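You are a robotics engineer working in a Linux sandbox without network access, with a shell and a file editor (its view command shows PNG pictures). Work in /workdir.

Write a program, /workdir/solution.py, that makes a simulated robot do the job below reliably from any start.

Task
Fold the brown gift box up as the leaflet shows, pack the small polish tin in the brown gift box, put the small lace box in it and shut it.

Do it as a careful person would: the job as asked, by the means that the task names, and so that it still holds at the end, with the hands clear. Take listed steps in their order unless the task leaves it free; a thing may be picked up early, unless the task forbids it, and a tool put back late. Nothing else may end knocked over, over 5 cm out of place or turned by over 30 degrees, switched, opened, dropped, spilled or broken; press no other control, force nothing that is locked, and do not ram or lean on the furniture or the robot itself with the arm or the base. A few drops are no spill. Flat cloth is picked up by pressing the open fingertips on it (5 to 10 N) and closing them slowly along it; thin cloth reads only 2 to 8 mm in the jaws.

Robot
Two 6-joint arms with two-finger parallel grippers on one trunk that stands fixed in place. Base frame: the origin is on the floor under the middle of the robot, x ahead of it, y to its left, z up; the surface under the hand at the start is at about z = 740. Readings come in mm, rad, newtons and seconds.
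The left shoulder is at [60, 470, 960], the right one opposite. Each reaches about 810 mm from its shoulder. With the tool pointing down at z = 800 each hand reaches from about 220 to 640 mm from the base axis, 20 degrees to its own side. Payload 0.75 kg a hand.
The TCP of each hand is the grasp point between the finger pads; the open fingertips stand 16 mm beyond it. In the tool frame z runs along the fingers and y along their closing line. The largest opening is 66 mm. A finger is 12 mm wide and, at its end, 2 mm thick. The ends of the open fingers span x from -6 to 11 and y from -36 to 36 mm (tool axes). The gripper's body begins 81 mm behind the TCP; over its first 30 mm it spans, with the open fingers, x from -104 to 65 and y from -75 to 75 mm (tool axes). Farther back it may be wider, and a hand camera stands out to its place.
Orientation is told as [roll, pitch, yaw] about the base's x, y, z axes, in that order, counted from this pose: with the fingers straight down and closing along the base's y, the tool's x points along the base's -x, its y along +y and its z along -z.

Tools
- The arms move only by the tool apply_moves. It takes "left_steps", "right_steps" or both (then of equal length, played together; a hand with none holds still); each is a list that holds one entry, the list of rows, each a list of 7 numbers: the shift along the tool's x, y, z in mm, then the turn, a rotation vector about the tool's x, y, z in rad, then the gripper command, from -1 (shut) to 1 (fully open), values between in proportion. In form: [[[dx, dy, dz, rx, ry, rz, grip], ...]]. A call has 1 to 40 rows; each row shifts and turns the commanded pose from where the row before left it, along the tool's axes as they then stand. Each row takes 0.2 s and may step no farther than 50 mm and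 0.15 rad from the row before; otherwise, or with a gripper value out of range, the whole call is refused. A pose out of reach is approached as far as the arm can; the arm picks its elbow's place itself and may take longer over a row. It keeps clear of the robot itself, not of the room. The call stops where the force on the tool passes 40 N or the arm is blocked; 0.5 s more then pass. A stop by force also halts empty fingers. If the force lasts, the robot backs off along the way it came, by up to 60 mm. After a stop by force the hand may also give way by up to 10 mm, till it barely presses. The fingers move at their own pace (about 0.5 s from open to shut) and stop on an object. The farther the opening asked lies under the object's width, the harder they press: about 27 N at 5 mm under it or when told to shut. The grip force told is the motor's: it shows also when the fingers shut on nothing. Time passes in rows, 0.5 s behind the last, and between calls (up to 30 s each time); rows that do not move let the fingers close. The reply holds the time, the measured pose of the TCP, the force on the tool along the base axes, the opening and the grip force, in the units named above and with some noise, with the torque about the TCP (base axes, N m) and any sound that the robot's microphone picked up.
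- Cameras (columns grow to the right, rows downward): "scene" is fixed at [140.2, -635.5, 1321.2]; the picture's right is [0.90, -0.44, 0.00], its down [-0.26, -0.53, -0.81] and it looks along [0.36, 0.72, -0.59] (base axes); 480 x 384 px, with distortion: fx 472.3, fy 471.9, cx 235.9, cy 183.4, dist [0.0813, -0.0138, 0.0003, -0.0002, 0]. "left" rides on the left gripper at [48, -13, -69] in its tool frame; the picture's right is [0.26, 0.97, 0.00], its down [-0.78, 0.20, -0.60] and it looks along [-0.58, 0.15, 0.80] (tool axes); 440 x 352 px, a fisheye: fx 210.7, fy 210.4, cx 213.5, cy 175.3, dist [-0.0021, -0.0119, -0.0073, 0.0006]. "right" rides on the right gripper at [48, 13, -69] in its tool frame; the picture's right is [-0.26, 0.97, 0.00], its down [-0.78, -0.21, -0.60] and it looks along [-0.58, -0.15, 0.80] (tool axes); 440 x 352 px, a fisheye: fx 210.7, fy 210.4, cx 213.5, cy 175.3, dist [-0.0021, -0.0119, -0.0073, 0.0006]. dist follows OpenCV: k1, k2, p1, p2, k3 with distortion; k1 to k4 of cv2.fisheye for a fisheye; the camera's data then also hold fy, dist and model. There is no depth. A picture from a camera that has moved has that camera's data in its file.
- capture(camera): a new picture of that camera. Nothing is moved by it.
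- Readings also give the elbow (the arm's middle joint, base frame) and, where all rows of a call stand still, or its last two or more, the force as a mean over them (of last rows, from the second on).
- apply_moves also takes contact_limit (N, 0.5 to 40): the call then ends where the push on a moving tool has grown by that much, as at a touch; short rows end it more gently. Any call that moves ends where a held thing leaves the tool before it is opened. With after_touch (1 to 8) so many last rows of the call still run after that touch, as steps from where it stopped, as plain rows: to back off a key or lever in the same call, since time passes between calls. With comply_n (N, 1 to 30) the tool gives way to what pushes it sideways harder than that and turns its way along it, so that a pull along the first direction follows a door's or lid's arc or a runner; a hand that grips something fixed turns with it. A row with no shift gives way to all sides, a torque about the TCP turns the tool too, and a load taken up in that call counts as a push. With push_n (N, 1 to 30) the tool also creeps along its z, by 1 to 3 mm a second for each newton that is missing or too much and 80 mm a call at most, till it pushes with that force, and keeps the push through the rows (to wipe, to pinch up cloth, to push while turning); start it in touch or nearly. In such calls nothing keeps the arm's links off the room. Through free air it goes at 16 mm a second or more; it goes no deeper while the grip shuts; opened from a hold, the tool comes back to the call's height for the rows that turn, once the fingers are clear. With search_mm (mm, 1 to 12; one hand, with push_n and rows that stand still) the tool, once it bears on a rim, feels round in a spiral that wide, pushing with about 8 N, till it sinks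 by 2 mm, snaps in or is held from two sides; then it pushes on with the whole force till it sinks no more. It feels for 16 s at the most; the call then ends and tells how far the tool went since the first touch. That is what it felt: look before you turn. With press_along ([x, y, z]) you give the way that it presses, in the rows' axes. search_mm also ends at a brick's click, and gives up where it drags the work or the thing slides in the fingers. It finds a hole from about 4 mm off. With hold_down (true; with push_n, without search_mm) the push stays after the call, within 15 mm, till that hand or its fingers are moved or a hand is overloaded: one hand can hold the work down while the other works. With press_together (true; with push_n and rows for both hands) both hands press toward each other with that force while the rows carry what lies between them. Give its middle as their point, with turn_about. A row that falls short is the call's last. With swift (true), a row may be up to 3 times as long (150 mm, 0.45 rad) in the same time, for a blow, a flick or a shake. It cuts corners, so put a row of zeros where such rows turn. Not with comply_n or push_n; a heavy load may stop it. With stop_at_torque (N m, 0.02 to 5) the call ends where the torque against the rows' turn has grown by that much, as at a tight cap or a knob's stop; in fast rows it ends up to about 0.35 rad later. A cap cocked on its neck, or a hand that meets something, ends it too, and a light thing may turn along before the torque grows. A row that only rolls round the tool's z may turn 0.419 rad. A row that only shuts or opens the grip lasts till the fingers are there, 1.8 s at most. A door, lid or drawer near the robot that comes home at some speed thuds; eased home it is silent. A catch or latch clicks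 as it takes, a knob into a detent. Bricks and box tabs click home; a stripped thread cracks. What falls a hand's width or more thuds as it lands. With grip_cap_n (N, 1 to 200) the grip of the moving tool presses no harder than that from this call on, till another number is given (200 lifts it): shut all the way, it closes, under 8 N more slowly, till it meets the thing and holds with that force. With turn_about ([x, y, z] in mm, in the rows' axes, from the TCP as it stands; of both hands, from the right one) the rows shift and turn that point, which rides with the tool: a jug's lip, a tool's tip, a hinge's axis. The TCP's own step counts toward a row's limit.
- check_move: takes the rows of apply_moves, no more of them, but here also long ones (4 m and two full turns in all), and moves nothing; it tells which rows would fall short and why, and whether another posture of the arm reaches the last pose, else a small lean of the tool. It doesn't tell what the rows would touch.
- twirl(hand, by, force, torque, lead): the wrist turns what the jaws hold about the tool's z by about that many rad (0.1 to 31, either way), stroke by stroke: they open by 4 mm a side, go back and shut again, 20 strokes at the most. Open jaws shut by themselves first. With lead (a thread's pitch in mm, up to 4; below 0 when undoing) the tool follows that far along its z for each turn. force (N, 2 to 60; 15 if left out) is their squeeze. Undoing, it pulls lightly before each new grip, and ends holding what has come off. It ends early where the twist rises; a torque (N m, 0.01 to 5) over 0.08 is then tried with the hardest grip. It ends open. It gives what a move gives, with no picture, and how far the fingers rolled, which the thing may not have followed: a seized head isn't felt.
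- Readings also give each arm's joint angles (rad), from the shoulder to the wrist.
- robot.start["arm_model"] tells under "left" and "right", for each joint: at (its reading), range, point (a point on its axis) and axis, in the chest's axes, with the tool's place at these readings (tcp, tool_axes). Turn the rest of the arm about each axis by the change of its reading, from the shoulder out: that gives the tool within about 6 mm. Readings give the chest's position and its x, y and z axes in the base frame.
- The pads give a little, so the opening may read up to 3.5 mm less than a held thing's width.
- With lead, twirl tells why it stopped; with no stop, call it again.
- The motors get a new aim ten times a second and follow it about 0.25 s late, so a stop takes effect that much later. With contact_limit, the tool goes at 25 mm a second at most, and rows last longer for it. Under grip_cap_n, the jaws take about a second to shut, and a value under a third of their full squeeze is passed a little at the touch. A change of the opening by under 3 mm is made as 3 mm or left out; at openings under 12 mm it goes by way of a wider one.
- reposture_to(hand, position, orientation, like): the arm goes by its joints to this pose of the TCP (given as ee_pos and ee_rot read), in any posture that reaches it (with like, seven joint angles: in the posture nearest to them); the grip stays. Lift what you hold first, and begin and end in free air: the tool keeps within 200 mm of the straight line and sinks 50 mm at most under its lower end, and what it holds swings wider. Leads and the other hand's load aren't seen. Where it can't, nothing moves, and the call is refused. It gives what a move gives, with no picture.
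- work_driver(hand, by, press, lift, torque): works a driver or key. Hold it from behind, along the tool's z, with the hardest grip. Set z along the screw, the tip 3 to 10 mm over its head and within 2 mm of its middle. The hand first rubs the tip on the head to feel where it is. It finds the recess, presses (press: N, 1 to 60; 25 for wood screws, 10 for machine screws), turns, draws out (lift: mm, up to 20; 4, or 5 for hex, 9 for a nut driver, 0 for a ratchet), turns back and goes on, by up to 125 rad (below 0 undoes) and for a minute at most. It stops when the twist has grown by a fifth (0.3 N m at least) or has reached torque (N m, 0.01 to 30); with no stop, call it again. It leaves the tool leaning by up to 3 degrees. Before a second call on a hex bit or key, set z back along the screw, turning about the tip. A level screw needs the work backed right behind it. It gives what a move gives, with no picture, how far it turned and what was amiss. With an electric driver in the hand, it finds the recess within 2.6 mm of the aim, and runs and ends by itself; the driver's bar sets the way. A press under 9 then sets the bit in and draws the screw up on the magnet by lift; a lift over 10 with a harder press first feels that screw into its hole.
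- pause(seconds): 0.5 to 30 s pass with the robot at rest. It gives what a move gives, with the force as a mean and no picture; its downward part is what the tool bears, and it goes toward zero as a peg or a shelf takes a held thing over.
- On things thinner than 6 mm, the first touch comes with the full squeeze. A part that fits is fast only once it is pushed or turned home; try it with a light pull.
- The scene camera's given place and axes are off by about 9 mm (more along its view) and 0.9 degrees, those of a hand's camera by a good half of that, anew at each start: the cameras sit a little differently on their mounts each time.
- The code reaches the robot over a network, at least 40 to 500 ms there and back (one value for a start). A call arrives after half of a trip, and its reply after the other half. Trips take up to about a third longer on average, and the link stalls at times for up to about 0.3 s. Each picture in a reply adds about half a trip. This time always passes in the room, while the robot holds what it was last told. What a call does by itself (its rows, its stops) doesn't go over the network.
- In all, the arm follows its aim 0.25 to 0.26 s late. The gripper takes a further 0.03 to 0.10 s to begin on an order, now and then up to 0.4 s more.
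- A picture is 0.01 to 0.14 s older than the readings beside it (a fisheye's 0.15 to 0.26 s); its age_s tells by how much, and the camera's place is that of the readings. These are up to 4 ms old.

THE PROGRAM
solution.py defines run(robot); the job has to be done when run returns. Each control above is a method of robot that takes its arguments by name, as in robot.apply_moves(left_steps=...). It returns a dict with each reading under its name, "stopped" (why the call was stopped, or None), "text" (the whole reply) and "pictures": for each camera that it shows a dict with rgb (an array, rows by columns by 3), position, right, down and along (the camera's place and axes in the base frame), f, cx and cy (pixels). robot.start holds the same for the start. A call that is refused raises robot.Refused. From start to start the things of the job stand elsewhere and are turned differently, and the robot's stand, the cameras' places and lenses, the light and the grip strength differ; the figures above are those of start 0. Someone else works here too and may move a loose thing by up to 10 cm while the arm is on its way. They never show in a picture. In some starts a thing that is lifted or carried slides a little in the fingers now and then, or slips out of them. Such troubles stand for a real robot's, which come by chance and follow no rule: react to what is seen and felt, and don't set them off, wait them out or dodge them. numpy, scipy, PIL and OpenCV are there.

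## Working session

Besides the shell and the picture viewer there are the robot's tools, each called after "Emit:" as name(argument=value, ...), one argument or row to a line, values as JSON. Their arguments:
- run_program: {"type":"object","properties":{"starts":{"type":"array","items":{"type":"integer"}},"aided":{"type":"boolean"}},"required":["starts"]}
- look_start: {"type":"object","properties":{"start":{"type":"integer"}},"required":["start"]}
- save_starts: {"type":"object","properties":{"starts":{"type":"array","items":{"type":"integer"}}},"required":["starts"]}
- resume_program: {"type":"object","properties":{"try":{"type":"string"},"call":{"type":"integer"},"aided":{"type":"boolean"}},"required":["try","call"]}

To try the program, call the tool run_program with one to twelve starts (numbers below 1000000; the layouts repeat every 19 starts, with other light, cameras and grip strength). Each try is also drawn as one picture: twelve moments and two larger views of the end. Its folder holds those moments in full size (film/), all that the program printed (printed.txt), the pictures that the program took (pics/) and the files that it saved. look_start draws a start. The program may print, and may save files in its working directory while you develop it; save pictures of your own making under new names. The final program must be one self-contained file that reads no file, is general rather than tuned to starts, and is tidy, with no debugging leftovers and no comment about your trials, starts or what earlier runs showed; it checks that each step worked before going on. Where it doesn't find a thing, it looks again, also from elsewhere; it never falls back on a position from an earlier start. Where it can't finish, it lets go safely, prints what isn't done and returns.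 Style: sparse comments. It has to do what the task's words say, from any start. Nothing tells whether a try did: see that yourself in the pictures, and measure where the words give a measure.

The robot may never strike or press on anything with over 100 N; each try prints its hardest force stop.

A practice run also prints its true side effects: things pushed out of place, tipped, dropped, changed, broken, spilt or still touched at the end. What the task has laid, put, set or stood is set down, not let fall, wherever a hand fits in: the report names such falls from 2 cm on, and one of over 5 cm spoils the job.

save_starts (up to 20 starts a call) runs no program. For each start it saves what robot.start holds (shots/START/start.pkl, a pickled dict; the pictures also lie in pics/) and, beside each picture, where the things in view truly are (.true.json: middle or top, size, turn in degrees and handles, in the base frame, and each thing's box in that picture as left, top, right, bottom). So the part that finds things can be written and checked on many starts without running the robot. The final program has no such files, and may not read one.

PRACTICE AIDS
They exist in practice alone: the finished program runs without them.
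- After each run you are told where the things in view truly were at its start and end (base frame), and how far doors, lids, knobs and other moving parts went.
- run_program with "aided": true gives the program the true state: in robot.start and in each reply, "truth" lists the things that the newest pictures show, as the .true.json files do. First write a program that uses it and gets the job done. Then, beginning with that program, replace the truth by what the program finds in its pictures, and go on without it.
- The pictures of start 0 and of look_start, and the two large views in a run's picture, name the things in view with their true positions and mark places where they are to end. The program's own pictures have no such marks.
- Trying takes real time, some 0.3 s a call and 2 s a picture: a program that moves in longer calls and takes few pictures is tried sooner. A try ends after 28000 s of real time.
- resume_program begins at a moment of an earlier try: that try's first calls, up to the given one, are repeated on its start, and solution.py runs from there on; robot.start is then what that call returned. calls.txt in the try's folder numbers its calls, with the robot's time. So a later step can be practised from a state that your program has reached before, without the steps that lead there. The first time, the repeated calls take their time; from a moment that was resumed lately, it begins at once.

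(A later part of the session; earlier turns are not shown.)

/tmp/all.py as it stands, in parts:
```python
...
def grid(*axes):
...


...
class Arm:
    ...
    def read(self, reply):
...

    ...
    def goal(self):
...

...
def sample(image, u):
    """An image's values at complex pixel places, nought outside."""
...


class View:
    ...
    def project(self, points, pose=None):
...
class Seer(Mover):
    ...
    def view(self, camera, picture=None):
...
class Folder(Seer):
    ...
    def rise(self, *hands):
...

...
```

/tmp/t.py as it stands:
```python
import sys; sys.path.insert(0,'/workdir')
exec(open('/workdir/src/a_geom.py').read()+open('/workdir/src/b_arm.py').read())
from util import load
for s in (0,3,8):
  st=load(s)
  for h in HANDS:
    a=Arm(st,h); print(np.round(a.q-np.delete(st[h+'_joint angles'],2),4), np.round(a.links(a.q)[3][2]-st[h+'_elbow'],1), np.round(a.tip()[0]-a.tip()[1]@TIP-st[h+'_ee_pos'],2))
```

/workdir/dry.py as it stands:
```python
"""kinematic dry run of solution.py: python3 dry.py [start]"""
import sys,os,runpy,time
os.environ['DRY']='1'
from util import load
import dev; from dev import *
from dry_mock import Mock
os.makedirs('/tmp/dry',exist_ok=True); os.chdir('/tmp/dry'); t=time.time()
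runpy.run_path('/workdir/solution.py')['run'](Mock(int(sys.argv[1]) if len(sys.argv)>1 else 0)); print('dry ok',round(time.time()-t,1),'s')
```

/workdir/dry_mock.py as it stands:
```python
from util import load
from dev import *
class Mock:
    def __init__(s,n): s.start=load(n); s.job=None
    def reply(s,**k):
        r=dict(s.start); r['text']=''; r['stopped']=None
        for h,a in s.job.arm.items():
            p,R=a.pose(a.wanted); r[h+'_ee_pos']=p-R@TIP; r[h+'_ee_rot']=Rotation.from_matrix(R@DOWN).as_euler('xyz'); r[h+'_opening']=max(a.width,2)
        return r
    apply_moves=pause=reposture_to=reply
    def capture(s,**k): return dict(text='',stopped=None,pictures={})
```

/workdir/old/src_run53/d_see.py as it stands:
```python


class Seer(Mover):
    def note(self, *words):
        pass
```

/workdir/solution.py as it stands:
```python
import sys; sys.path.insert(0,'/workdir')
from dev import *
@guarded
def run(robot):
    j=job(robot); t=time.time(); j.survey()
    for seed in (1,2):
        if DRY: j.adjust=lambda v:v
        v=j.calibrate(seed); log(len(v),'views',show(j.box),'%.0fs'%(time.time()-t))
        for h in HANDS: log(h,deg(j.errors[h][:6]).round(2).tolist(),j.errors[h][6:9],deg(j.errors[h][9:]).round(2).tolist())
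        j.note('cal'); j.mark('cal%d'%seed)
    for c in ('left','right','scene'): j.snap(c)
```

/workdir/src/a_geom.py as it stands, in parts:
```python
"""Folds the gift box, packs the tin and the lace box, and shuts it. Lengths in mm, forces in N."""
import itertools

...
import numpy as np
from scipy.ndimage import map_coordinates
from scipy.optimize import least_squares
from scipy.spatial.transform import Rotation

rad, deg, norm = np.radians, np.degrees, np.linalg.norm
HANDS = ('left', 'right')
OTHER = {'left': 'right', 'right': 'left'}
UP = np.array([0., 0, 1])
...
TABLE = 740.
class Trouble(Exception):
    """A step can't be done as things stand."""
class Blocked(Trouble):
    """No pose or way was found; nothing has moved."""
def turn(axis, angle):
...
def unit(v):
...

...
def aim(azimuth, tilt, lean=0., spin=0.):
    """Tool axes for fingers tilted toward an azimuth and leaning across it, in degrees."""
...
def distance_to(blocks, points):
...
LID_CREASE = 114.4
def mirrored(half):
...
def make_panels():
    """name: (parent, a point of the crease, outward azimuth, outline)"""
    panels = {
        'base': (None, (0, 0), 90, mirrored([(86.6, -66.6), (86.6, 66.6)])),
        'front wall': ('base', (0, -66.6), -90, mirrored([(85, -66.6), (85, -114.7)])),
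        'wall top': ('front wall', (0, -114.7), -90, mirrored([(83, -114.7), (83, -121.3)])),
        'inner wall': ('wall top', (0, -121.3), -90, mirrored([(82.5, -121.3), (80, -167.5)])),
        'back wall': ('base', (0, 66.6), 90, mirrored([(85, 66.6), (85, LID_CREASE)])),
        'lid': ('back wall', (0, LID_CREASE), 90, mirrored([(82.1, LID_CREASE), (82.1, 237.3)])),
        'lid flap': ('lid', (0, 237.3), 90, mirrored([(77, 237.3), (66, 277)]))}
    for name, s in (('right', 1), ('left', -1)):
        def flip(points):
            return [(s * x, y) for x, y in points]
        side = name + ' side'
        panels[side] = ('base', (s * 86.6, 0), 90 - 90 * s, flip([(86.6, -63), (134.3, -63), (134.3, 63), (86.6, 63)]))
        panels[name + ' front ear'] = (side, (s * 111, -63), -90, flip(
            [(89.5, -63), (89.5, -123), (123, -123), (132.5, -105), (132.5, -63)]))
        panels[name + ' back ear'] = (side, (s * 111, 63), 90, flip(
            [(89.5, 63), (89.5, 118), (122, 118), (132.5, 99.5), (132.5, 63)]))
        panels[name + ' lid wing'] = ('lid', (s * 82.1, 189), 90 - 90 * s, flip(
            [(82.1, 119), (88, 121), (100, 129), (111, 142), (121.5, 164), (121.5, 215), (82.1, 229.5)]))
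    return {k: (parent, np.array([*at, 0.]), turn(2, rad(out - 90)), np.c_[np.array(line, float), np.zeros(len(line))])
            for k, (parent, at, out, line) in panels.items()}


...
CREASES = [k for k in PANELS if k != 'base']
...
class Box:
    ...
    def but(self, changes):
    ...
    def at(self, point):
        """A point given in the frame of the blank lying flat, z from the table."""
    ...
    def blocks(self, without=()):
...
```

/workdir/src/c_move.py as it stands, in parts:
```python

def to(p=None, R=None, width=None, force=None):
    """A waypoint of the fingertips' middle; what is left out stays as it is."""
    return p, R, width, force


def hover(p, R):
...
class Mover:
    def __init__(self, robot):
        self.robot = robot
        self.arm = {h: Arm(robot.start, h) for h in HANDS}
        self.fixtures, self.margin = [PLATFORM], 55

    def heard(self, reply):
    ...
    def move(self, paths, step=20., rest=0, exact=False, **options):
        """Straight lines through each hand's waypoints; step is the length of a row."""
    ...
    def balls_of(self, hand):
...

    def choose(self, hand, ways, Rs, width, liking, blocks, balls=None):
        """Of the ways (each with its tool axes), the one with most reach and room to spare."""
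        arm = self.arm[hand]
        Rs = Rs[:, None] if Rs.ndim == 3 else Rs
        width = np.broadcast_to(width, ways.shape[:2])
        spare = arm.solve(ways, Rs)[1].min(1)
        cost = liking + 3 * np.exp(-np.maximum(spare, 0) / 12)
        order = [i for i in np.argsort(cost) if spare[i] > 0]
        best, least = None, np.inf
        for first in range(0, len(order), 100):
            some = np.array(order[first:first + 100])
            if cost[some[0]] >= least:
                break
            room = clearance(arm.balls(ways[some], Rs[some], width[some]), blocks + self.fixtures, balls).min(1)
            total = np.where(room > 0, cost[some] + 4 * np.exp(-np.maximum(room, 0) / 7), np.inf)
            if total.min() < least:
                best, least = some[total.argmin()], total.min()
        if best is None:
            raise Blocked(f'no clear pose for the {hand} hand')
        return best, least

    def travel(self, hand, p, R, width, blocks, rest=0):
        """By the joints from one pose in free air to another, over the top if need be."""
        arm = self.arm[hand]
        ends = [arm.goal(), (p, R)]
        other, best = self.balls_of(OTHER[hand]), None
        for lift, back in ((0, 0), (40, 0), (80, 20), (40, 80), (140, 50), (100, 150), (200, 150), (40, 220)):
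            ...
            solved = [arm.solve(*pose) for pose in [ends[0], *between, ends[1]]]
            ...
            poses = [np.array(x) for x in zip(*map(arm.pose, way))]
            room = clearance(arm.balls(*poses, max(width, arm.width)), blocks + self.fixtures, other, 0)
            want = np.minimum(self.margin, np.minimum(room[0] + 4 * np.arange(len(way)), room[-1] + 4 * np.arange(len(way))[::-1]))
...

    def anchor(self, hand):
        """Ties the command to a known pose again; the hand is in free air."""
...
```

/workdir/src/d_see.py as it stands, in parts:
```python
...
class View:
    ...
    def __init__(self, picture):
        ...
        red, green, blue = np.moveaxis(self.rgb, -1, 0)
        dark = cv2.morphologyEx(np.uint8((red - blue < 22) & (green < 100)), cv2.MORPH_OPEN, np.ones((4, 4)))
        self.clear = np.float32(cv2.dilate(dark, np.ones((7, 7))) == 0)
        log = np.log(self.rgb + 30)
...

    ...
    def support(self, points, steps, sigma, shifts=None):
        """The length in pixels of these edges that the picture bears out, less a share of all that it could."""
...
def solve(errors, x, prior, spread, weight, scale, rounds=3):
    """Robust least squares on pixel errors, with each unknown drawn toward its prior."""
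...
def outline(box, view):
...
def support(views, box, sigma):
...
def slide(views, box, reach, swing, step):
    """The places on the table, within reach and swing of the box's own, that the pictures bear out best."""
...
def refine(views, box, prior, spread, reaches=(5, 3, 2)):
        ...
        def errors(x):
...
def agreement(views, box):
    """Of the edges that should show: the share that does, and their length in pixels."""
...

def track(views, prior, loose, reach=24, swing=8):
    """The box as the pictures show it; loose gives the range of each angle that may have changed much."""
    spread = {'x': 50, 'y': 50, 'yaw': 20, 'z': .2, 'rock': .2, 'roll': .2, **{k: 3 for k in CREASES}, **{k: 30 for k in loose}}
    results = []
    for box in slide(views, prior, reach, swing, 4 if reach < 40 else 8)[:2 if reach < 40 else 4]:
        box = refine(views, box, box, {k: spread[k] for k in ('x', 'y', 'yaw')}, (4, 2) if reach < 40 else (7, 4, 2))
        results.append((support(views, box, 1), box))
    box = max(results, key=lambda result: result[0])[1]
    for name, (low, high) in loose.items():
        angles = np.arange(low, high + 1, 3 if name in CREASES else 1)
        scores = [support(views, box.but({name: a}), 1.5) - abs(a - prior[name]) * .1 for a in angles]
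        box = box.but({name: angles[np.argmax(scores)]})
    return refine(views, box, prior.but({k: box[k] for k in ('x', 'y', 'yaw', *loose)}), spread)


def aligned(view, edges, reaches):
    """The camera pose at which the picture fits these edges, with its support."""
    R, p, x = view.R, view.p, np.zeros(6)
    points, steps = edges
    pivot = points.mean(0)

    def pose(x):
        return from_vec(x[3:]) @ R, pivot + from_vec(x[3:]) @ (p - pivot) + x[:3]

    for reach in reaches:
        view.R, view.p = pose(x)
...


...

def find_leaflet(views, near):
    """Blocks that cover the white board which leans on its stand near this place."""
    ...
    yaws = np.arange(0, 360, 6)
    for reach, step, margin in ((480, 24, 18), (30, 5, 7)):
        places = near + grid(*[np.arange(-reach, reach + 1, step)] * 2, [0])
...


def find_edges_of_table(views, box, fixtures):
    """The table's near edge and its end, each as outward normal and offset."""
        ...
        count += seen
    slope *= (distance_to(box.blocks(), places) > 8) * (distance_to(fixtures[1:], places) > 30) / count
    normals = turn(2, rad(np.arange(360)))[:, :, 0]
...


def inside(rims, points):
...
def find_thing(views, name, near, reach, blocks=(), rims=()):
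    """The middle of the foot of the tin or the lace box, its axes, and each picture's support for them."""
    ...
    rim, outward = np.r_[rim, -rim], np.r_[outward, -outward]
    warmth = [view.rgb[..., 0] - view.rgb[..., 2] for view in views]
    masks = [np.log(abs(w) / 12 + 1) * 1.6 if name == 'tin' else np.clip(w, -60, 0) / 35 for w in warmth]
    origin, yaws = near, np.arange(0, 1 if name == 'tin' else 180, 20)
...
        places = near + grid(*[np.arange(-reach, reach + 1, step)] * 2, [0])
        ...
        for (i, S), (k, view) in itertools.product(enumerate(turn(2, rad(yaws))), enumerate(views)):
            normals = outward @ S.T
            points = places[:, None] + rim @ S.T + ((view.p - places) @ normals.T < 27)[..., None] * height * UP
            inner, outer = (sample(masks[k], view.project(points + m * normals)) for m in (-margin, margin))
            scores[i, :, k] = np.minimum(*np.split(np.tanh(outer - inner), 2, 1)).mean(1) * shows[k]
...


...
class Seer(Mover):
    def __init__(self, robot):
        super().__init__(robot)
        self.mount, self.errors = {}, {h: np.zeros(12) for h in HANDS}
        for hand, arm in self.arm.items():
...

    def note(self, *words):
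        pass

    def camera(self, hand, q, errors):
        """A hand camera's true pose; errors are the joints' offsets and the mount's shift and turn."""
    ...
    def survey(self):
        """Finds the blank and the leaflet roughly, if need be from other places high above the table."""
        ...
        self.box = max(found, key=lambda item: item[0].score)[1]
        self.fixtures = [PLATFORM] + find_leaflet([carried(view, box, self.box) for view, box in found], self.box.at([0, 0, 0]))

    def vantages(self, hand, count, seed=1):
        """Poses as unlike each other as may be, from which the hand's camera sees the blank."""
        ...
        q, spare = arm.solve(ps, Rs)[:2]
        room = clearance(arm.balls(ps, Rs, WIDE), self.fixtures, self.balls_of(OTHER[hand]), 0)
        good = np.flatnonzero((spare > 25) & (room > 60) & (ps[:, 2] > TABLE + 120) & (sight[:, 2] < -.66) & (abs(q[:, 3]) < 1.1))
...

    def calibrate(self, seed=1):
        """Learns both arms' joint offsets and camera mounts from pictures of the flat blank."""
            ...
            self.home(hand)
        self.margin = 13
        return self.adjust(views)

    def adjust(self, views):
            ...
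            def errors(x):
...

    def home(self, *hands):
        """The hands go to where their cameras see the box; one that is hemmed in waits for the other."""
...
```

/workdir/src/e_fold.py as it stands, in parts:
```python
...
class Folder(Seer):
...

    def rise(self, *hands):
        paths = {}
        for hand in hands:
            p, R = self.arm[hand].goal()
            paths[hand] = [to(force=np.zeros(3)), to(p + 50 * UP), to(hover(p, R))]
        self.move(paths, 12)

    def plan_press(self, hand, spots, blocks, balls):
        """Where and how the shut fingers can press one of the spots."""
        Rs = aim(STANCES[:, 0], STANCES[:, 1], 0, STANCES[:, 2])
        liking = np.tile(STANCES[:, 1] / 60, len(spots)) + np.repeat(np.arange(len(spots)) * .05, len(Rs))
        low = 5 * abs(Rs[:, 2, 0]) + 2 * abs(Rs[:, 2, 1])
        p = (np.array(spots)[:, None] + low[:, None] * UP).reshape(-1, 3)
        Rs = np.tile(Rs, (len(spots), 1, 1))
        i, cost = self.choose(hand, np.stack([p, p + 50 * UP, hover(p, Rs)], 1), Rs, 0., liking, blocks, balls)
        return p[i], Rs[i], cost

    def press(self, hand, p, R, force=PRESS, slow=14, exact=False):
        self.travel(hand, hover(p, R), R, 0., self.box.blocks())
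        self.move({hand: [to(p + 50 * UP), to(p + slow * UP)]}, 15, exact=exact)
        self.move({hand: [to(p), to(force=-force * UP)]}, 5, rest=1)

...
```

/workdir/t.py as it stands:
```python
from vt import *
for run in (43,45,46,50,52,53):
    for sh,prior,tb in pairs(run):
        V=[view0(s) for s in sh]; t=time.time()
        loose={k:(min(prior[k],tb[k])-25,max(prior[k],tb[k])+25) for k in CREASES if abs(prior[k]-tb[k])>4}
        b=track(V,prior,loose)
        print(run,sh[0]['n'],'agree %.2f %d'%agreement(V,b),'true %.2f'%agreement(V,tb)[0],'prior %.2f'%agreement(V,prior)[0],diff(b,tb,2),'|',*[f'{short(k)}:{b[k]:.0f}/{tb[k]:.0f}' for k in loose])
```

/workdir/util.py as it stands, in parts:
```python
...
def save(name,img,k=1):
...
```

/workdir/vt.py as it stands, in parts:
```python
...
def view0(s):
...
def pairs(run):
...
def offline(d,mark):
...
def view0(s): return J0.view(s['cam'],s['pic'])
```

```bash
cd /workdir; python3 - <<'E'
s=open('src/d_see.py').read()
a=s.index('def track('); b=s.index('def aligned(')
s=s[:a]+'''def track(views, prior, loose, reach=24, swing=8):
    """The box as the pictures show it; loose gives the range of each angle that may have changed much."""
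    spread = {'x': 50, 'y': 50, 'yaw': 20, 'z': .2, 'rock': .2, 'roll': .2, **{k: 3 for k in CREASES}, **{k: 30 for k in loose}}

    def merit(box, sigma=1):
        return support(views, box, sigma) - .15 * sum(abs(box[k] - prior[k]) for k in loose)

    def best_of(boxes, reaches):
        return max((refine(views, box, prior, spread, reaches) for box in boxes), key=merit)

    box = best_of(slide(views, prior, reach, swing, 4 if reach < 40 else 8), (4, 2) if reach < 40 else (7, 4, 2))
    for _ in range(3):
        before = merit(box)
        for name, (low, high) in loose.items():
            angles = np.arange(low, high + 1, 3 if name in CREASES else 1)
            scores = np.r_[-np.inf, [merit(box.but({name: a}), 1.5) for a in angles], -np.inf]
            peaks = [i for i in np.argsort(-scores[1:-1]) if scores[i + 1] >= max(scores[i], scores[i + 2])]
            box = max(box, best_of([box.but({name: angles[i]}) for i in peaks[:3]], (3, 2)), key=merit)
        box = max(box, best_of(slide(views, box, 6, 1.6, 2)[:2], (2, 2)), key=merit)
        if merit(box) < before + 8:
            break
    return refine(views, box, prior, spread, (2,))


'''+s[b:]
open('src/d_see.py','w').write(s)
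E
sed -i "s/print(run,sh\[0\]\['n'\],'agree/print(run,sh[0]['n'],'%.1fs'%(time.time()-t),'sup %d %d'%(support(V,b,1),support(V,tb,1)),'agree/" t.py; cat >> t.py <<'E'
sh,prior,tb=pairs(45)[8]; V=[view0(s) for s in sh]; k='right lid wing'
print([(a,[int(v.support(*outline(tb.but({k:a}),v),1)) for v in V]) for a in range(55,125,4)])
E
python3 t.py
```

```text
43 57 1.1s sup 535 451 agree 0.71 1930 true 0.69 prior 0.24 xy -0.9 1.7 yaw 0.5  | lid:18/16 lbe:-17/-16
43 82 2.3s sup 621 627 agree 0.78 2351 true 0.77 prior 0.38 xy 0.6 0.2 yaw -0.0 rbe:-35/-40 | rs:94/95 rfe:-40/-40 rbe:-35/-40
43 101 0.8s sup 555 515 agree 0.74 2330 true 0.72 prior 0.62 xy 0.2 0.6 yaw 0.2  | rs:90/88
43 119 1.2s sup 620 599 agree 0.75 2400 true 0.74 prior 0.26 xy -0.1 0.9 yaw 0.2 z:0/5 bw:-1/-6 lid:15/17 | bw:-1/-6 lbe:52/54
45 98 0.8s sup 566 516 agree 0.74 2367 true 0.72 prior 0.60 xy -0.2 1.0 yaw 0.2 rs:91/88 | rs:91/88
45 113 0.3s sup 467 438 agree 0.69 2375 true 0.66 prior 0.50 xy -1.2 2.0 yaw 0.6 lbe:90/92 |
45 122 0.8s sup 621 564 agree 0.75 2488 true 0.76 prior 0.62 xy 0.3 0.6 yaw -0.0  | lfe:-17/-16
45 137 0.3s sup 608 567 agree 0.76 2503 true 0.75 prior 0.72 xy 0.1 0.1 yaw 0.1  |
45 152 0.3s sup 720 673 agree 0.78 2557 true 0.77 prior 0.55 xy 0.1 0.2 yaw -0.2 rs:90/88 |
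45 176 0.3s sup 543 533 agree 0.70 2981 true 0.71 prior 0.59 xy -0.4 -0.2 yaw 0.4 iw:-1/1 |
45 203 0.3s sup 665 557 agree 0.80 2573 true 0.78 prior 0.51 xy 0.4 -0.1 yaw -0.0 rfe:92/90 lfe:92/90 |
45 212 0.3s sup 778 635 agree 0.85 2492 true 0.78 prior 0.63 xy 0.1 0.3 yaw -0.0 wt:91/88 ls:88/90 |
45 234 0.8s sup 729 547 agree 0.81 2837 true 0.74 prior 0.52 xy 0.1 0.2 yaw -0.3 rlw:67/103 | rlw:67/103
45 256 1.2s sup 687 522 agree 0.79 2932 true 0.76 prior 0.50 xy 0.5 0.7 yaw 0.1 lf:107/104 | lf:107/104
46 265 0.4s sup 670 615 agree 0.72 3084 true 0.69 prior 0.65 xy 1.3 0.6 yaw 0.0  |
46 285 0.6s sup 734 634 agree 0.77 3217 true 0.74 prior 0.42 xy 0.7 0.9 yaw -0.5 llw:97/100 | llw:97/100
50 251 0.8s sup 752 603 agree 0.79 2961 true 0.75 prior 0.61 xy 0.8 1.2 yaw -0.1 iw:90/92 | lf:36/38
50 260 0.4s sup 779 687 agree 0.76 3162 true 0.76 prior 0.64 xy 1.3 0.8 yaw 0.0  |
50 279 0.4s sup 837 786 agree 0.74 3479 true 0.77 prior 0.39 xy 0.3 0.2 yaw -0.2 llw:84/82 |
50 300 0.3s sup 258 506 agree 0.62 2301 true 0.79 prior 0.64 xy -0.6 0.5 yaw -0.1 lf:40/36 |
50 329 1.9s sup 63 384 agree 0.31 1928 true 0.76 prior 0.22 xy -30.4 -68.4 yaw 0.0 bw:90/49 lid:66/27 lf:54/36 | bw:90/49 lid:66/27 lf:54/36
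52 279 0.9s sup 833 690 agree 0.77 3502 true 0.78 prior 0.41 xy 1.2 0.9 yaw -0.1  | llw:95/96
52 301 0.3s sup 254 480 agree 0.58 2283 true 0.80 prior 0.31 xy -1.6 2.6 yaw -0.2 bw:48/45 rs:93/90 |
52 329 1.8s sup 208 492 agree 0.57 1779 true 0.71 prior 0.22 xy -19.2 14.9 yaw -0.5 bw:64/52 lid:88/51 lf:63/37 rs:93/90 rbe:93/90 lbe:92/89 | bw:64/52 lid:88/51 lf:63/37
53 329 0.8s sup 362 291 agree 0.74 1945 true 0.76 prior 0.62 xy -1.5 -3.2 yaw -1.0 bw:91/88 lid:91/94 lf:88/85 rs:93/90 ls:94/90 | lid:91/94
[(55, [177, 391]), (59, [173, 380]), (63, [170, 393]), (67, [170, 428]), (71, [169, 389]), (75, [166, 344]), (79, [171, 344]), (83, [186, 350]), (87, [195, 347]), (91, [188, 338]), (95, [169, 331]), (99, [164, 339]), (103, [163, 383]), (107, [162, 410]), (111, [160, 381]), (115, [163, 349]), (119, [172, 343]), (123, [185, 350])]
```

```bash
cd /workdir; cat > t2.py <<'E'
from vt import *
a,S=offline('054_start0','cal2'); V=[a.view(s['cam'],s['pic']) for s in S[:32]]
G=grid(np.arange(-140,140,.33),np.arange(-180,285,.33),[2.8]); shp=(len(np.arange(-140,140,.33)),-1); P=a.box.at(G).reshape(shp[0],-1,3)
acc=0;W=1e-9
for v in V:
    u=v.project(P); w=sample(v.clear,u)/(norm(P-v.p,axis=-1)/200)**6*(1 if v.camera=='right' else .2); acc=acc+sample(np.float32(v.picture['rgb']),u)*w[...,None]; W=W+w
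im=(acc/W[...,None]).astype(np.uint8).copy()
for k,(_,_,_,line) in PANELS.items():
    for p in line: cv2.circle(im,(int((p[1]+180)/.33),int((p[0]+140)/.33)),2,(0,0,255),-1)
save('a',im)
E
python3 t2.py
```

```text
(no output)
```

View /workdir/v/a.png

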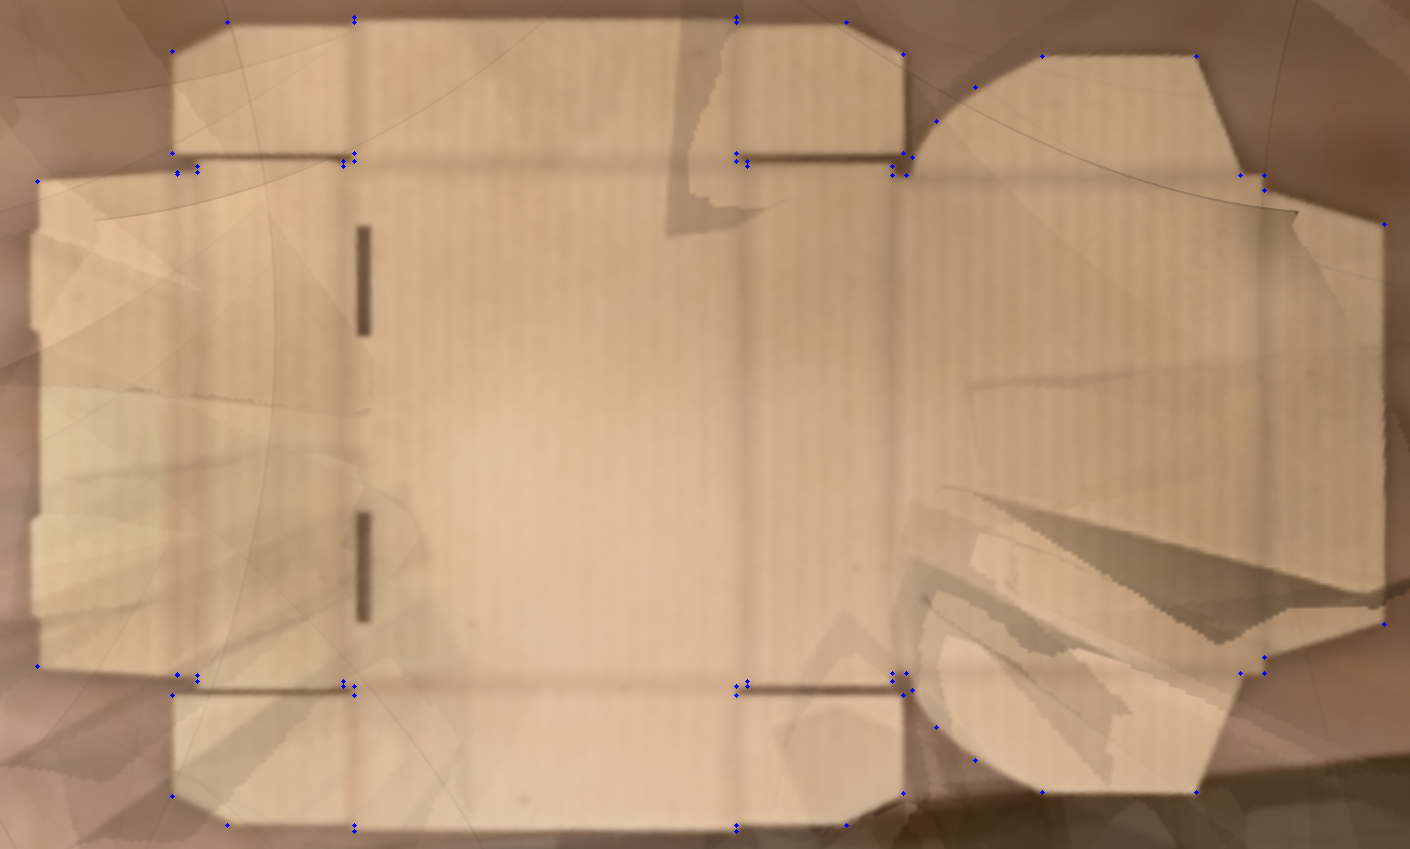

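```bash
cd /workdir; cp -r src old/src_run54; python3 - <<'E'
s=open('src/a_geom.py').read()
s=s.replace("mirrored([(85, -66.6), (85, -114.7)])","mirrored([(86.6, -66.6), (86.6, -114.7)])").replace("mirrored([(85, 66.6), (85, LID_CREASE)])","mirrored([(86.6, 66.6), (86.6, LID_CREASE)])").replace("(80, -167.5)","(80, -167)")
open('src/a_geom.py','w').write(s)

s=open('src/c_move.py').read()
s=s.replace('''        self.fixtures, self.margin = [PLATFORM], 55
''','''        self.leaflet, self.things, self.rims, self.margin = [], {}, [], 55

    def fixtures(self, without=None):
        return [PLATFORM, *self.leaflet] + [(S, place + SIZES[k] * UP, SIZES[k]) for k, (place, S) in self.things.items() if k != without]
''')
s=s.replace("def choose(self, hand, ways, Rs, width, liking, blocks, balls=None):","def choose(self, hand, ways, Rs, width, liking, blocks, balls=None, without=None):")
s=s.replace("blocks + self.fixtures, balls)","blocks + self.fixtures(without), balls)").replace("blocks + self.fixtures, other","blocks + self.fixtures(), other")
s=s.replace("\n\ndef to(p=None","\n\nSIZES = {'tin': np.array([26, 26, 9.5]), 'lace box': np.array([37.5, 21, 9])}\n\n\ndef to(p=None",1)
s=s.replace('''    def anchor(self, hand):''','''    def rise(self, *hands):
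        paths = {}
        for hand in hands:
            p, R = self.arm[hand].goal()
            paths[hand] = [to(force=np.zeros(3)), to(p + 50 * UP), to(hover(p, R))]
        self.move(paths, 12)

    def retreat(self):
        """After a move that went wrong: lets go and draws both hands out into free air."""
        self.move({h: to(width=min(WIDE, arm.opening + 14), force=np.zeros(3)) for h, arm in self.arm.items()}, 40, rest=3, grip_cap_n=200)
        for hand in sorted(HANDS, key=lambda h: -self.arm[h].tip()[0][2]):
            p, R = self.arm[hand].goal()
            inward = unit((self.arm[hand].shoulder - p) * [1, 1, 0])
            for way in ([-45 * R[:, 2], 60 * UP - 45 * R[:, 2]], [50 * UP, 90 * UP + 30 * inward], [60 * UP + 50 * inward]):
                if p[2] < TABLE + 190 and self.arm[hand].solve(p + np.array(way), R)[1].min() > -5:
                    self.move({hand: [to(p + w) for w in way]}, 8)
                    break
        for hand in HANDS:
            self.anchor(hand)

    def anchor(self, hand):''')
open('src/c_move.py','w').write(s)

s=open('src/d_see.py').read()
s=s.replace("- .15 * sum(abs(box[k] - prior[k]) for k in loose)","- sum(min(abs(box[k] - prior[k]) * .7, 20) for k in loose)")
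s=s.replace("def find_edges_of_table(views, box, fixtures):","def find_rims(views, box, leaflet):").replace("distance_to(fixtures[1:], places)","distance_to(leaflet, places)")
s=s.replace("        self.fixtures = [PLATFORM] + find_leaflet(","        self.leaflet = find_leaflet(").replace("WIDE), self.fixtures, self.balls_of","WIDE), self.fixtures(), self.balls_of")
s=s.replace('''def find_leaflet(views, near):''','''def find_leaflet(views, near, reach=480):''').replace("((480, 24, 18), (30, 5, 7))","((reach, 24, 18), (30, 5, 7))")
s=s.replace("        self.margin = 13\n        return self.adjust(views)\n",'''        return self.adjust(views)
''')
s=s.replace("def vantages(self, hand, count, seed=1):","def vantages(self, hand, count, seed):").replace("def calibrate(self, seed=1):","def calibrate(self, seed):")
s=s.replace('''    def note(self, *words):
        pass

''','')
s=s.replace('''        dark = cv2.morphologyEx(np.uint8((red - blue < 22) & (green < 100)), cv2.MORPH_OPEN, np.ones((4, 4)))
''','''        dark = cv2.morphologyEx(np.uint8((abs(red - blue) < 22 + 18 * (blue > red)) & (green < 100)), cv2.MORPH_OPEN, np.ones((4, 4)))
        labels = cv2.connectedComponents(dark)[1]
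        self.robot = cv2.dilate(dark * np.isin(labels, np.r_[labels[0], labels[-1], labels[:, 0], labels[:, -1]]), np.ones((5, 5))) > 0
''')
s=s.replace('''    warmth = [view.rgb[..., 0] - view.rgb[..., 2] for view in views]
''','''    warmth = [np.where(view.robot, np.nan, view.rgb[..., 0] - view.rgb[..., 2]) for view in views]
''')
s=s.replace("np.split(np.tanh(outer - inner), 2, 1)","np.split(np.tanh(np.nan_to_num(outer - inner)), 2, 1)")
s=s.replace("    for reach, step, margin in ((reach, 7, 9), (7, 1, 4)):","    for reach, step in ((reach, 7), (7, 1)):")
s=s.replace("            normals = outward @ S.T\n","            normals, margin = outward @ S.T, np.clip(norm(view.p - near) / 55, step + 2, 9)\n")
s=s[:s.index("    def home(self, *hands):")]+'''    def get_bearings(self):
        """Calibrates the arms and finds the blank, the leaflet, the table's edges and the things to pack."""
        self.survey()
        for seed in range(3):
            views = self.calibrate(seed)
            self.note('calibrated', len(views), *[(deg(e[:6]), e[6:9]) for e in self.errors.values()])  # dev
            if min(sum(view.camera == h for view in views) for h in HANDS) >= 6:
                break
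            self.look()
        else:
            raise Trouble('the pictures of the flat box do not agree')
        self.margin = 13
        self.leaflet = find_leaflet(views, self.leaflet[0][1] * [1, 1, 0] + TABLE * UP, 72) if self.leaflet else \\
            find_leaflet(views, self.box.at([0, 0, 0]))
        self.rims = find_rims(views, self.box, self.leaflet)
        for name in ('lace box', 'tin'):
            self.locate(name, self.box.at([0, -280, 0]), views)

    def peer(self, target, height=200):
        """A picture from above a place, by the hand that gets there best."""
        def plan(hand):
            heading = deg(np.arctan2(*(target - self.arm[hand].shoulder)[1::-1]))
            c = grid((0, 25, -25), range(0, 51, 10), (0, 40, 90))
            Rs = aim(heading + c[:, 0], c[:, 1])
            ps = target - Rs[:, :, 2] * (height + c[:, 2:])
            liking = abs(c[:, 0]) / 25 + c[:, 1] / 20 + c[:, 2] / 40
            i, cost = self.choose(hand, ps[:, None], Rs, WIDE, liking, self.box.blocks(), self.balls_of(OTHER[hand]))
            return dict(p=ps[i], R=Rs[i], cost=cost + norm(ps[i] - self.arm[hand].shoulder) / 200)

        hand, best = self.cheapest(plan)
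        self.travel(hand, best['p'], best['R'], WIDE, self.box.blocks(), rest=2)
        return self.view(hand)

    @staticmethod
    def cheapest(planner, *options):
        """The hand whose plan costs less, and that plan."""
        plans = []
        for hand, *choice in itertools.product(HANDS, *options):
            with contextlib.suppress(Blocked):
                plans.append((hand, planner(hand, *choice)))
        if not plans:
            raise Blocked('neither hand gets there')
        return min(plans, key=lambda item: item[1]['cost'])

    def locate(self, name, near, views=()):
        """Looks from above each likely place until two pictures agree on where the thing is."""
        views, tried = list(views), []
        ring = [near] + [near + 190 * turn(2, a)[:, 0] for a in rad(np.arange(0, 360, 60))] + [self.box.at([0, 0, 0])]
        for _ in range(12):
            targets = ring
            if views:
                place, S, scores = find_thing(views, name, near, 380, self.leaflet + self.box.blocks(['base']), self.rims)
                self.note('locate', name, place, np.sort(scores)[-3:].round(2).tolist())  # dev
                if scores.max() > .55 and (scores > .4).sum() > 1:
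                    self.things[name] = place, S
                    return
                targets = [place] * int(scores.max() > .3) + ring
            for target in targets:
                if inside(self.rims, target) > -40 and all(norm(target - t) > 15 for t in tried):
                    tried.append(target)
                    with contextlib.suppress(Blocked):
                        views.append(self.peer(target, 150 if target is targets[0] and views else 220))
                        break
            else:
                break
        raise Trouble(f'the {name} is nowhere to be seen')

    def home(self, *hands, aside=0):
        """The hands go to where their cameras see the box; one that is hemmed in waits for the other."""
        centre, queue = self.box.at([0, 30, 0]), list(hands)
        for turns, hand in enumerate(queue):
            span = (centre - self.arm[hand].shoulder) * [1, 1, 0]
            c = grid(np.array([0, 12, -12, 24, -24]) + aside * np.sign(span[1]), (22, 32), (0, 40, 80, 130), (0, 50))
            Rs = aim(deg(np.arctan2(span[1], span[0])) + c[:, 0], c[:, 1])
            ps = centre + Rs[:, :, 1] @ turn(2, rad(90)).T * (170 + c[:, 2:3]) + (220 + c[:, 3:]) * UP
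            liking = abs(c[:, 0] - c[0, 0]) / 12 + (c[:, 1] - 22) / 8 + c[:, 2] / 30 + c[:, 3] / 40
            try:
                i, _ = self.choose(hand, ps[:, None], Rs, WIDE, liking, self.box.blocks(), self.balls_of(OTHER[hand]))
                self.travel(hand, ps[i], Rs[i], WIDE, self.box.blocks(), rest=1)
            except Blocked:
                if turns or len(hands) < 2:
                    raise
                queue.append(hand)

    def fit(self, views, guesses, loose, *wide):
        box = max((track(views, guess, loose, *wide) for guess in guesses), key=lambda box: support(views, box, 1))
        self.note('fit', len(views), wide, '%.2f %d' % agreement(views, box), support(views, box, 1).round(), box=box)  # dev
        return box, agreement(views, box)[0]

    def look(self, loose=None, others=()):
        """Finds the box again. In doubt, the hands look from other sides too, and the search is widened."""
        loose, guesses = loose or {}, [self.box, *others]
        views = [self.view(h) for h in HANDS]
        box, share = self.fit(views, guesses, loose)
        if share < .62:
            box, share = max((box, share), self.fit(views, guesses, loose, 120, 36), key=lambda item: item[1])
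        if share < .62 or any(abs(box[k] - self.box[k]) > 14 for k in loose if 'ear' not in k or self.box[k] > 45):
            self.box = box if share > .62 else self.box
            for hand in HANDS:
                with contextlib.suppress(Blocked):
                    self.home(hand, aside=-50)
                    views.append(self.view(hand))
                    self.home(hand)
            box, share = self.fit(views, [box, *guesses], loose)
            if share < .58:
                box, share = self.fit(views, [box, *guesses], {**{k: (box[k] - 40, box[k] + 40) for k in CREASES}, **loose}, 160, 60)
        if share < .5:
            raise Trouble('the box is not to be made out')
        self.box = box

    def glance(self, hand, loose=None):
        """Checks by one picture that the box is where it should be."""
        box, share = self.fit([self.view(hand)], [self.box], loose or {})
        if share < .5:
            raise Trouble('the box is not where it was')
        self.box = box
'''
s=s.replace("        self.mount, self.errors = {}","        self.box, self.mount, self.errors = None, {}")
open('src/d_see.py','w').write(s)
s=open('src/a_geom.py').read()
s=s.replace("import itertools","import contextlib\nimport itertools").replace("from scipy.ndimage import map_coordinates\nfrom scipy.optimize import least_squares\n","")
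open('src/a_geom.py','w').write(s)
E
sed -n '/^def find_thing/,/^def carried/p' src/d_see.py
```

```text
def find_thing(views, name, near, reach, blocks=(), rims=()):
    """The middle of the foot of the tin or the lace box, its axes, and each picture's support for them."""
    rim, outward, height = SHAPES[name]
    rim, outward = np.r_[rim, -rim], np.r_[outward, -outward]
    warmth = [np.where(view.robot, np.nan, view.rgb[..., 0] - view.rgb[..., 2]) for view in views]
    masks = [np.log(abs(w) / 12 + 1) * 1.6 if name == 'tin' else np.clip(w, -60, 0) / 35 for w in warmth]
    origin, yaws = near, np.arange(0, 1 if name == 'tin' else 180, 20)
    for reach, step in ((reach, 7), (7, 1)):
        places = near + grid(*[np.arange(-reach, reach + 1, step)] * 2, [0])
        places = places[inside(rims, places) > 0]
        scores = np.zeros((len(yaws), len(places), len(views)))
        shows = [distance_to(blocks, places + (view.p - places) * np.linspace(.02, .8, 8)[:, None, None]).min(0) > 18 for view in views]
        for (i, S), (k, view) in itertools.product(enumerate(turn(2, rad(yaws))), enumerate(views)):
            normals, margin = outward @ S.T, np.clip(norm(view.p - near) / 55, step + 2, 9)
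            points = places[:, None] + rim @ S.T + ((view.p - places) @ normals.T < 27)[..., None] * height * UP
            inner, outer = (sample(masks[k], view.project(points + m * normals)) for m in (-margin, margin))
            scores[i, :, k] = np.minimum(*np.split(np.tanh(np.nan_to_num(outer - inner)), 2, 1)).mean(1) * shows[k]
        i, k = np.unravel_index(((np.maximum(scores, 0) ** 3).sum(2) / (1 + norm(places - origin, axis=1) / 500)).argmax(), scores.shape[:2])
        near, S, yaws = places[k], turn(2, rad(yaws[i])), yaws[i] + np.arange(-15, 16, 1.5) if len(yaws) > 1 else yaws
    return near, S, scores[i, k]


def carried(view, box, to_box):
```

```bash
cd /workdir && wc -l src/*.py dev.py dry.py dry_mock.py vt.py solution.py && cat src/a_geom.py
```

```text
  154 src/a_geom.py
  116 src/b_arm.py
  175 src/c_move.py
  567 src/d_see.py
  467 src/e_fold.py
  103 dev.py
    8 dry.py
   11 dry_mock.py
   28 vt.py
   11 solution.py
 1640 total
"""Folds the gift box, packs the tin and the lace box, and shuts it. Lengths in mm, forces in N."""
import contextlib
import itertools

import cv2
import numpy as np
from scipy.spatial.transform import Rotation

rad, deg, norm = np.radians, np.degrees, np.linalg.norm
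HANDS = ('left', 'right')
OTHER = {'left': 'right', 'right': 'left'}
UP = np.array([0., 0, 1])
DOWN = np.diag([-1., 1, -1])
TABLE = 740.


class Trouble(Exception):
    """A step can't be done as things stand."""


class Blocked(Trouble):
    """No pose or way was found; nothing has moved."""


def turn(axis, angle):
    angle = np.asarray(angle, float)
    i, j = (axis + 1) % 3, (axis + 2) % 3
    R = np.zeros(angle.shape + (3, 3))
    R[..., axis, axis] = 1
    R[..., i, i] = R[..., j, j] = np.cos(angle)
    R[..., j, i] = np.sin(angle)
    R[..., i, j] = -np.sin(angle)
    return R


def from_vec(v):
    return cv2.Rodrigues(np.array(v, float))[0]


def to_vec(R):
    return Rotation.from_matrix(R).as_rotvec()


def unit(v):
    return np.asarray(v, float) / norm(v)


def wrap(a):
    return (a + np.pi) % (2 * np.pi) - np.pi


def grid(*axes):
    return np.array(list(itertools.product(*axes)), float)


def aim(azimuth, tilt, lean=0., spin=0.):
    """Tool axes for fingers tilted toward an azimuth and leaning across it, in degrees."""
    return turn(2, rad(azimuth)) @ turn(1, -rad(tilt)) @ turn(0, rad(lean)) @ DOWN @ turn(2, rad(spin))


def block(low, high, R=np.eye(3), origin=(0, 0, 0)):
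    low, high = np.array(low, float), np.array(high, float)
    return R, R @ (low + high) / 2 + origin, (high - low) / 2


def distance_to(blocks, points):
    d = np.full(points.shape[:-1], 999.)
    for R, middle, half in blocks:
        e = np.abs((points - middle) @ R) - half
        d = np.minimum(d, norm(np.maximum(e, 0), axis=-1) + np.minimum(e.max(-1), 0))
    return d


# The blank as it lies flat: front wall toward -y, lid toward +y.
CARD = 2.8
LID_CREASE = 114.4


def mirrored(half):
    return half + [(-x, y) for x, y in half[::-1]]


def make_panels():
    """name: (parent, a point of the crease, outward azimuth, outline)"""
    panels = {
        'base': (None, (0, 0), 90, mirrored([(86.6, -66.6), (86.6, 66.6)])),
        'front wall': ('base', (0, -66.6), -90, mirrored([(86.6, -66.6), (86.6, -114.7)])),
        'wall top': ('front wall', (0, -114.7), -90, mirrored([(83, -114.7), (83, -121.3)])),
        'inner wall': ('wall top', (0, -121.3), -90, mirrored([(82.5, -121.3), (80, -167)])),
        'back wall': ('base', (0, 66.6), 90, mirrored([(86.6, 66.6), (86.6, LID_CREASE)])),
        'lid': ('back wall', (0, LID_CREASE), 90, mirrored([(82.1, LID_CREASE), (82.1, 237.3)])),
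        'lid flap': ('lid', (0, 237.3), 90, mirrored([(77, 237.3), (66, 277)]))}
    for name, s in (('right', 1), ('left', -1)):
        def flip(points):
            return [(s * x, y) for x, y in points]
        side = name + ' side'
        panels[side] = ('base', (s * 86.6, 0), 90 - 90 * s, flip([(86.6, -63), (134.3, -63), (134.3, 63), (86.6, 63)]))
        panels[name + ' front ear'] = (side, (s * 111, -63), -90, flip(
            [(89.5, -63), (89.5, -123), (123, -123), (132.5, -105), (132.5, -63)]))
        panels[name + ' back ear'] = (side, (s * 111, 63), 90, flip(
            [(89.5, 63), (89.5, 118), (122, 118), (132.5, 99.5), (132.5, 63)]))
        panels[name + ' lid wing'] = ('lid', (s * 82.1, 189), 90 - 90 * s, flip(
            [(82.1, 119), (88, 121), (100, 129), (111, 142), (121.5, 164), (121.5, 215), (82.1, 229.5)]))
    return {k: (parent, np.array([*at, 0.]), turn(2, rad(out - 90)), np.c_[np.array(line, float), np.zeros(len(line))])
            for k, (parent, at, out, line) in panels.items()}


PANELS = make_panels()
CREASES = [k for k in PANELS if k != 'base']


def length_of(name):
    _, at, axes, line = PANELS[name]
    return ((line - at) @ axes[:, 1]).max()


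class Box:
    """Place on the table, rock about the lid's crease, and the creases' angles in degrees."""

    def __init__(self, x, y, yaw):
        self.v = dict(x=x, y=y, yaw=yaw, z=0., rock=0., roll=0., **{k: 0. for k in CREASES})

    def __getitem__(self, key):
        return self.v[key]

    def but(self, changes):
        box = Box(0, 0, 0)
        box.v = {**self.v, **changes}
        return box

    def axes(self):
        return turn(2, rad(self['yaw']))

    def at(self, point):
        """A point given in the frame of the blank lying flat, z from the table."""
        return np.asarray(point, float) @ self.axes().T + [self['x'], self['y'], TABLE]

    def frames(self):
        R = self.axes() @ turn(0, -rad(self['rock'])) @ turn(1, rad(self['roll']))
        frames = {'base': (R, self.at([0, LID_CREASE, CARD / 2 + self['z']]) - R[:, 1] * LID_CREASE)}
        for name in CREASES:
            parent, at, axes, _ = PANELS[name]
            Rp, tp = frames[parent]
            R = Rp @ axes @ turn(0, rad(self[name])) @ axes.T
            frames[name] = R, tp + Rp @ at - R @ at
        return frames

    def on(self, name, point):
        R, t = self.frames()[name]
        return np.asarray(point, float) @ R.T + t

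    def blocks(self, without=()):
        return [block(PANELS[k][3].min(0) - UP * CARD / 2, PANELS[k][3].max(0) + UP * CARD / 2, R, t)
                for k, (R, t) in self.frames().items() if k not in without]
```

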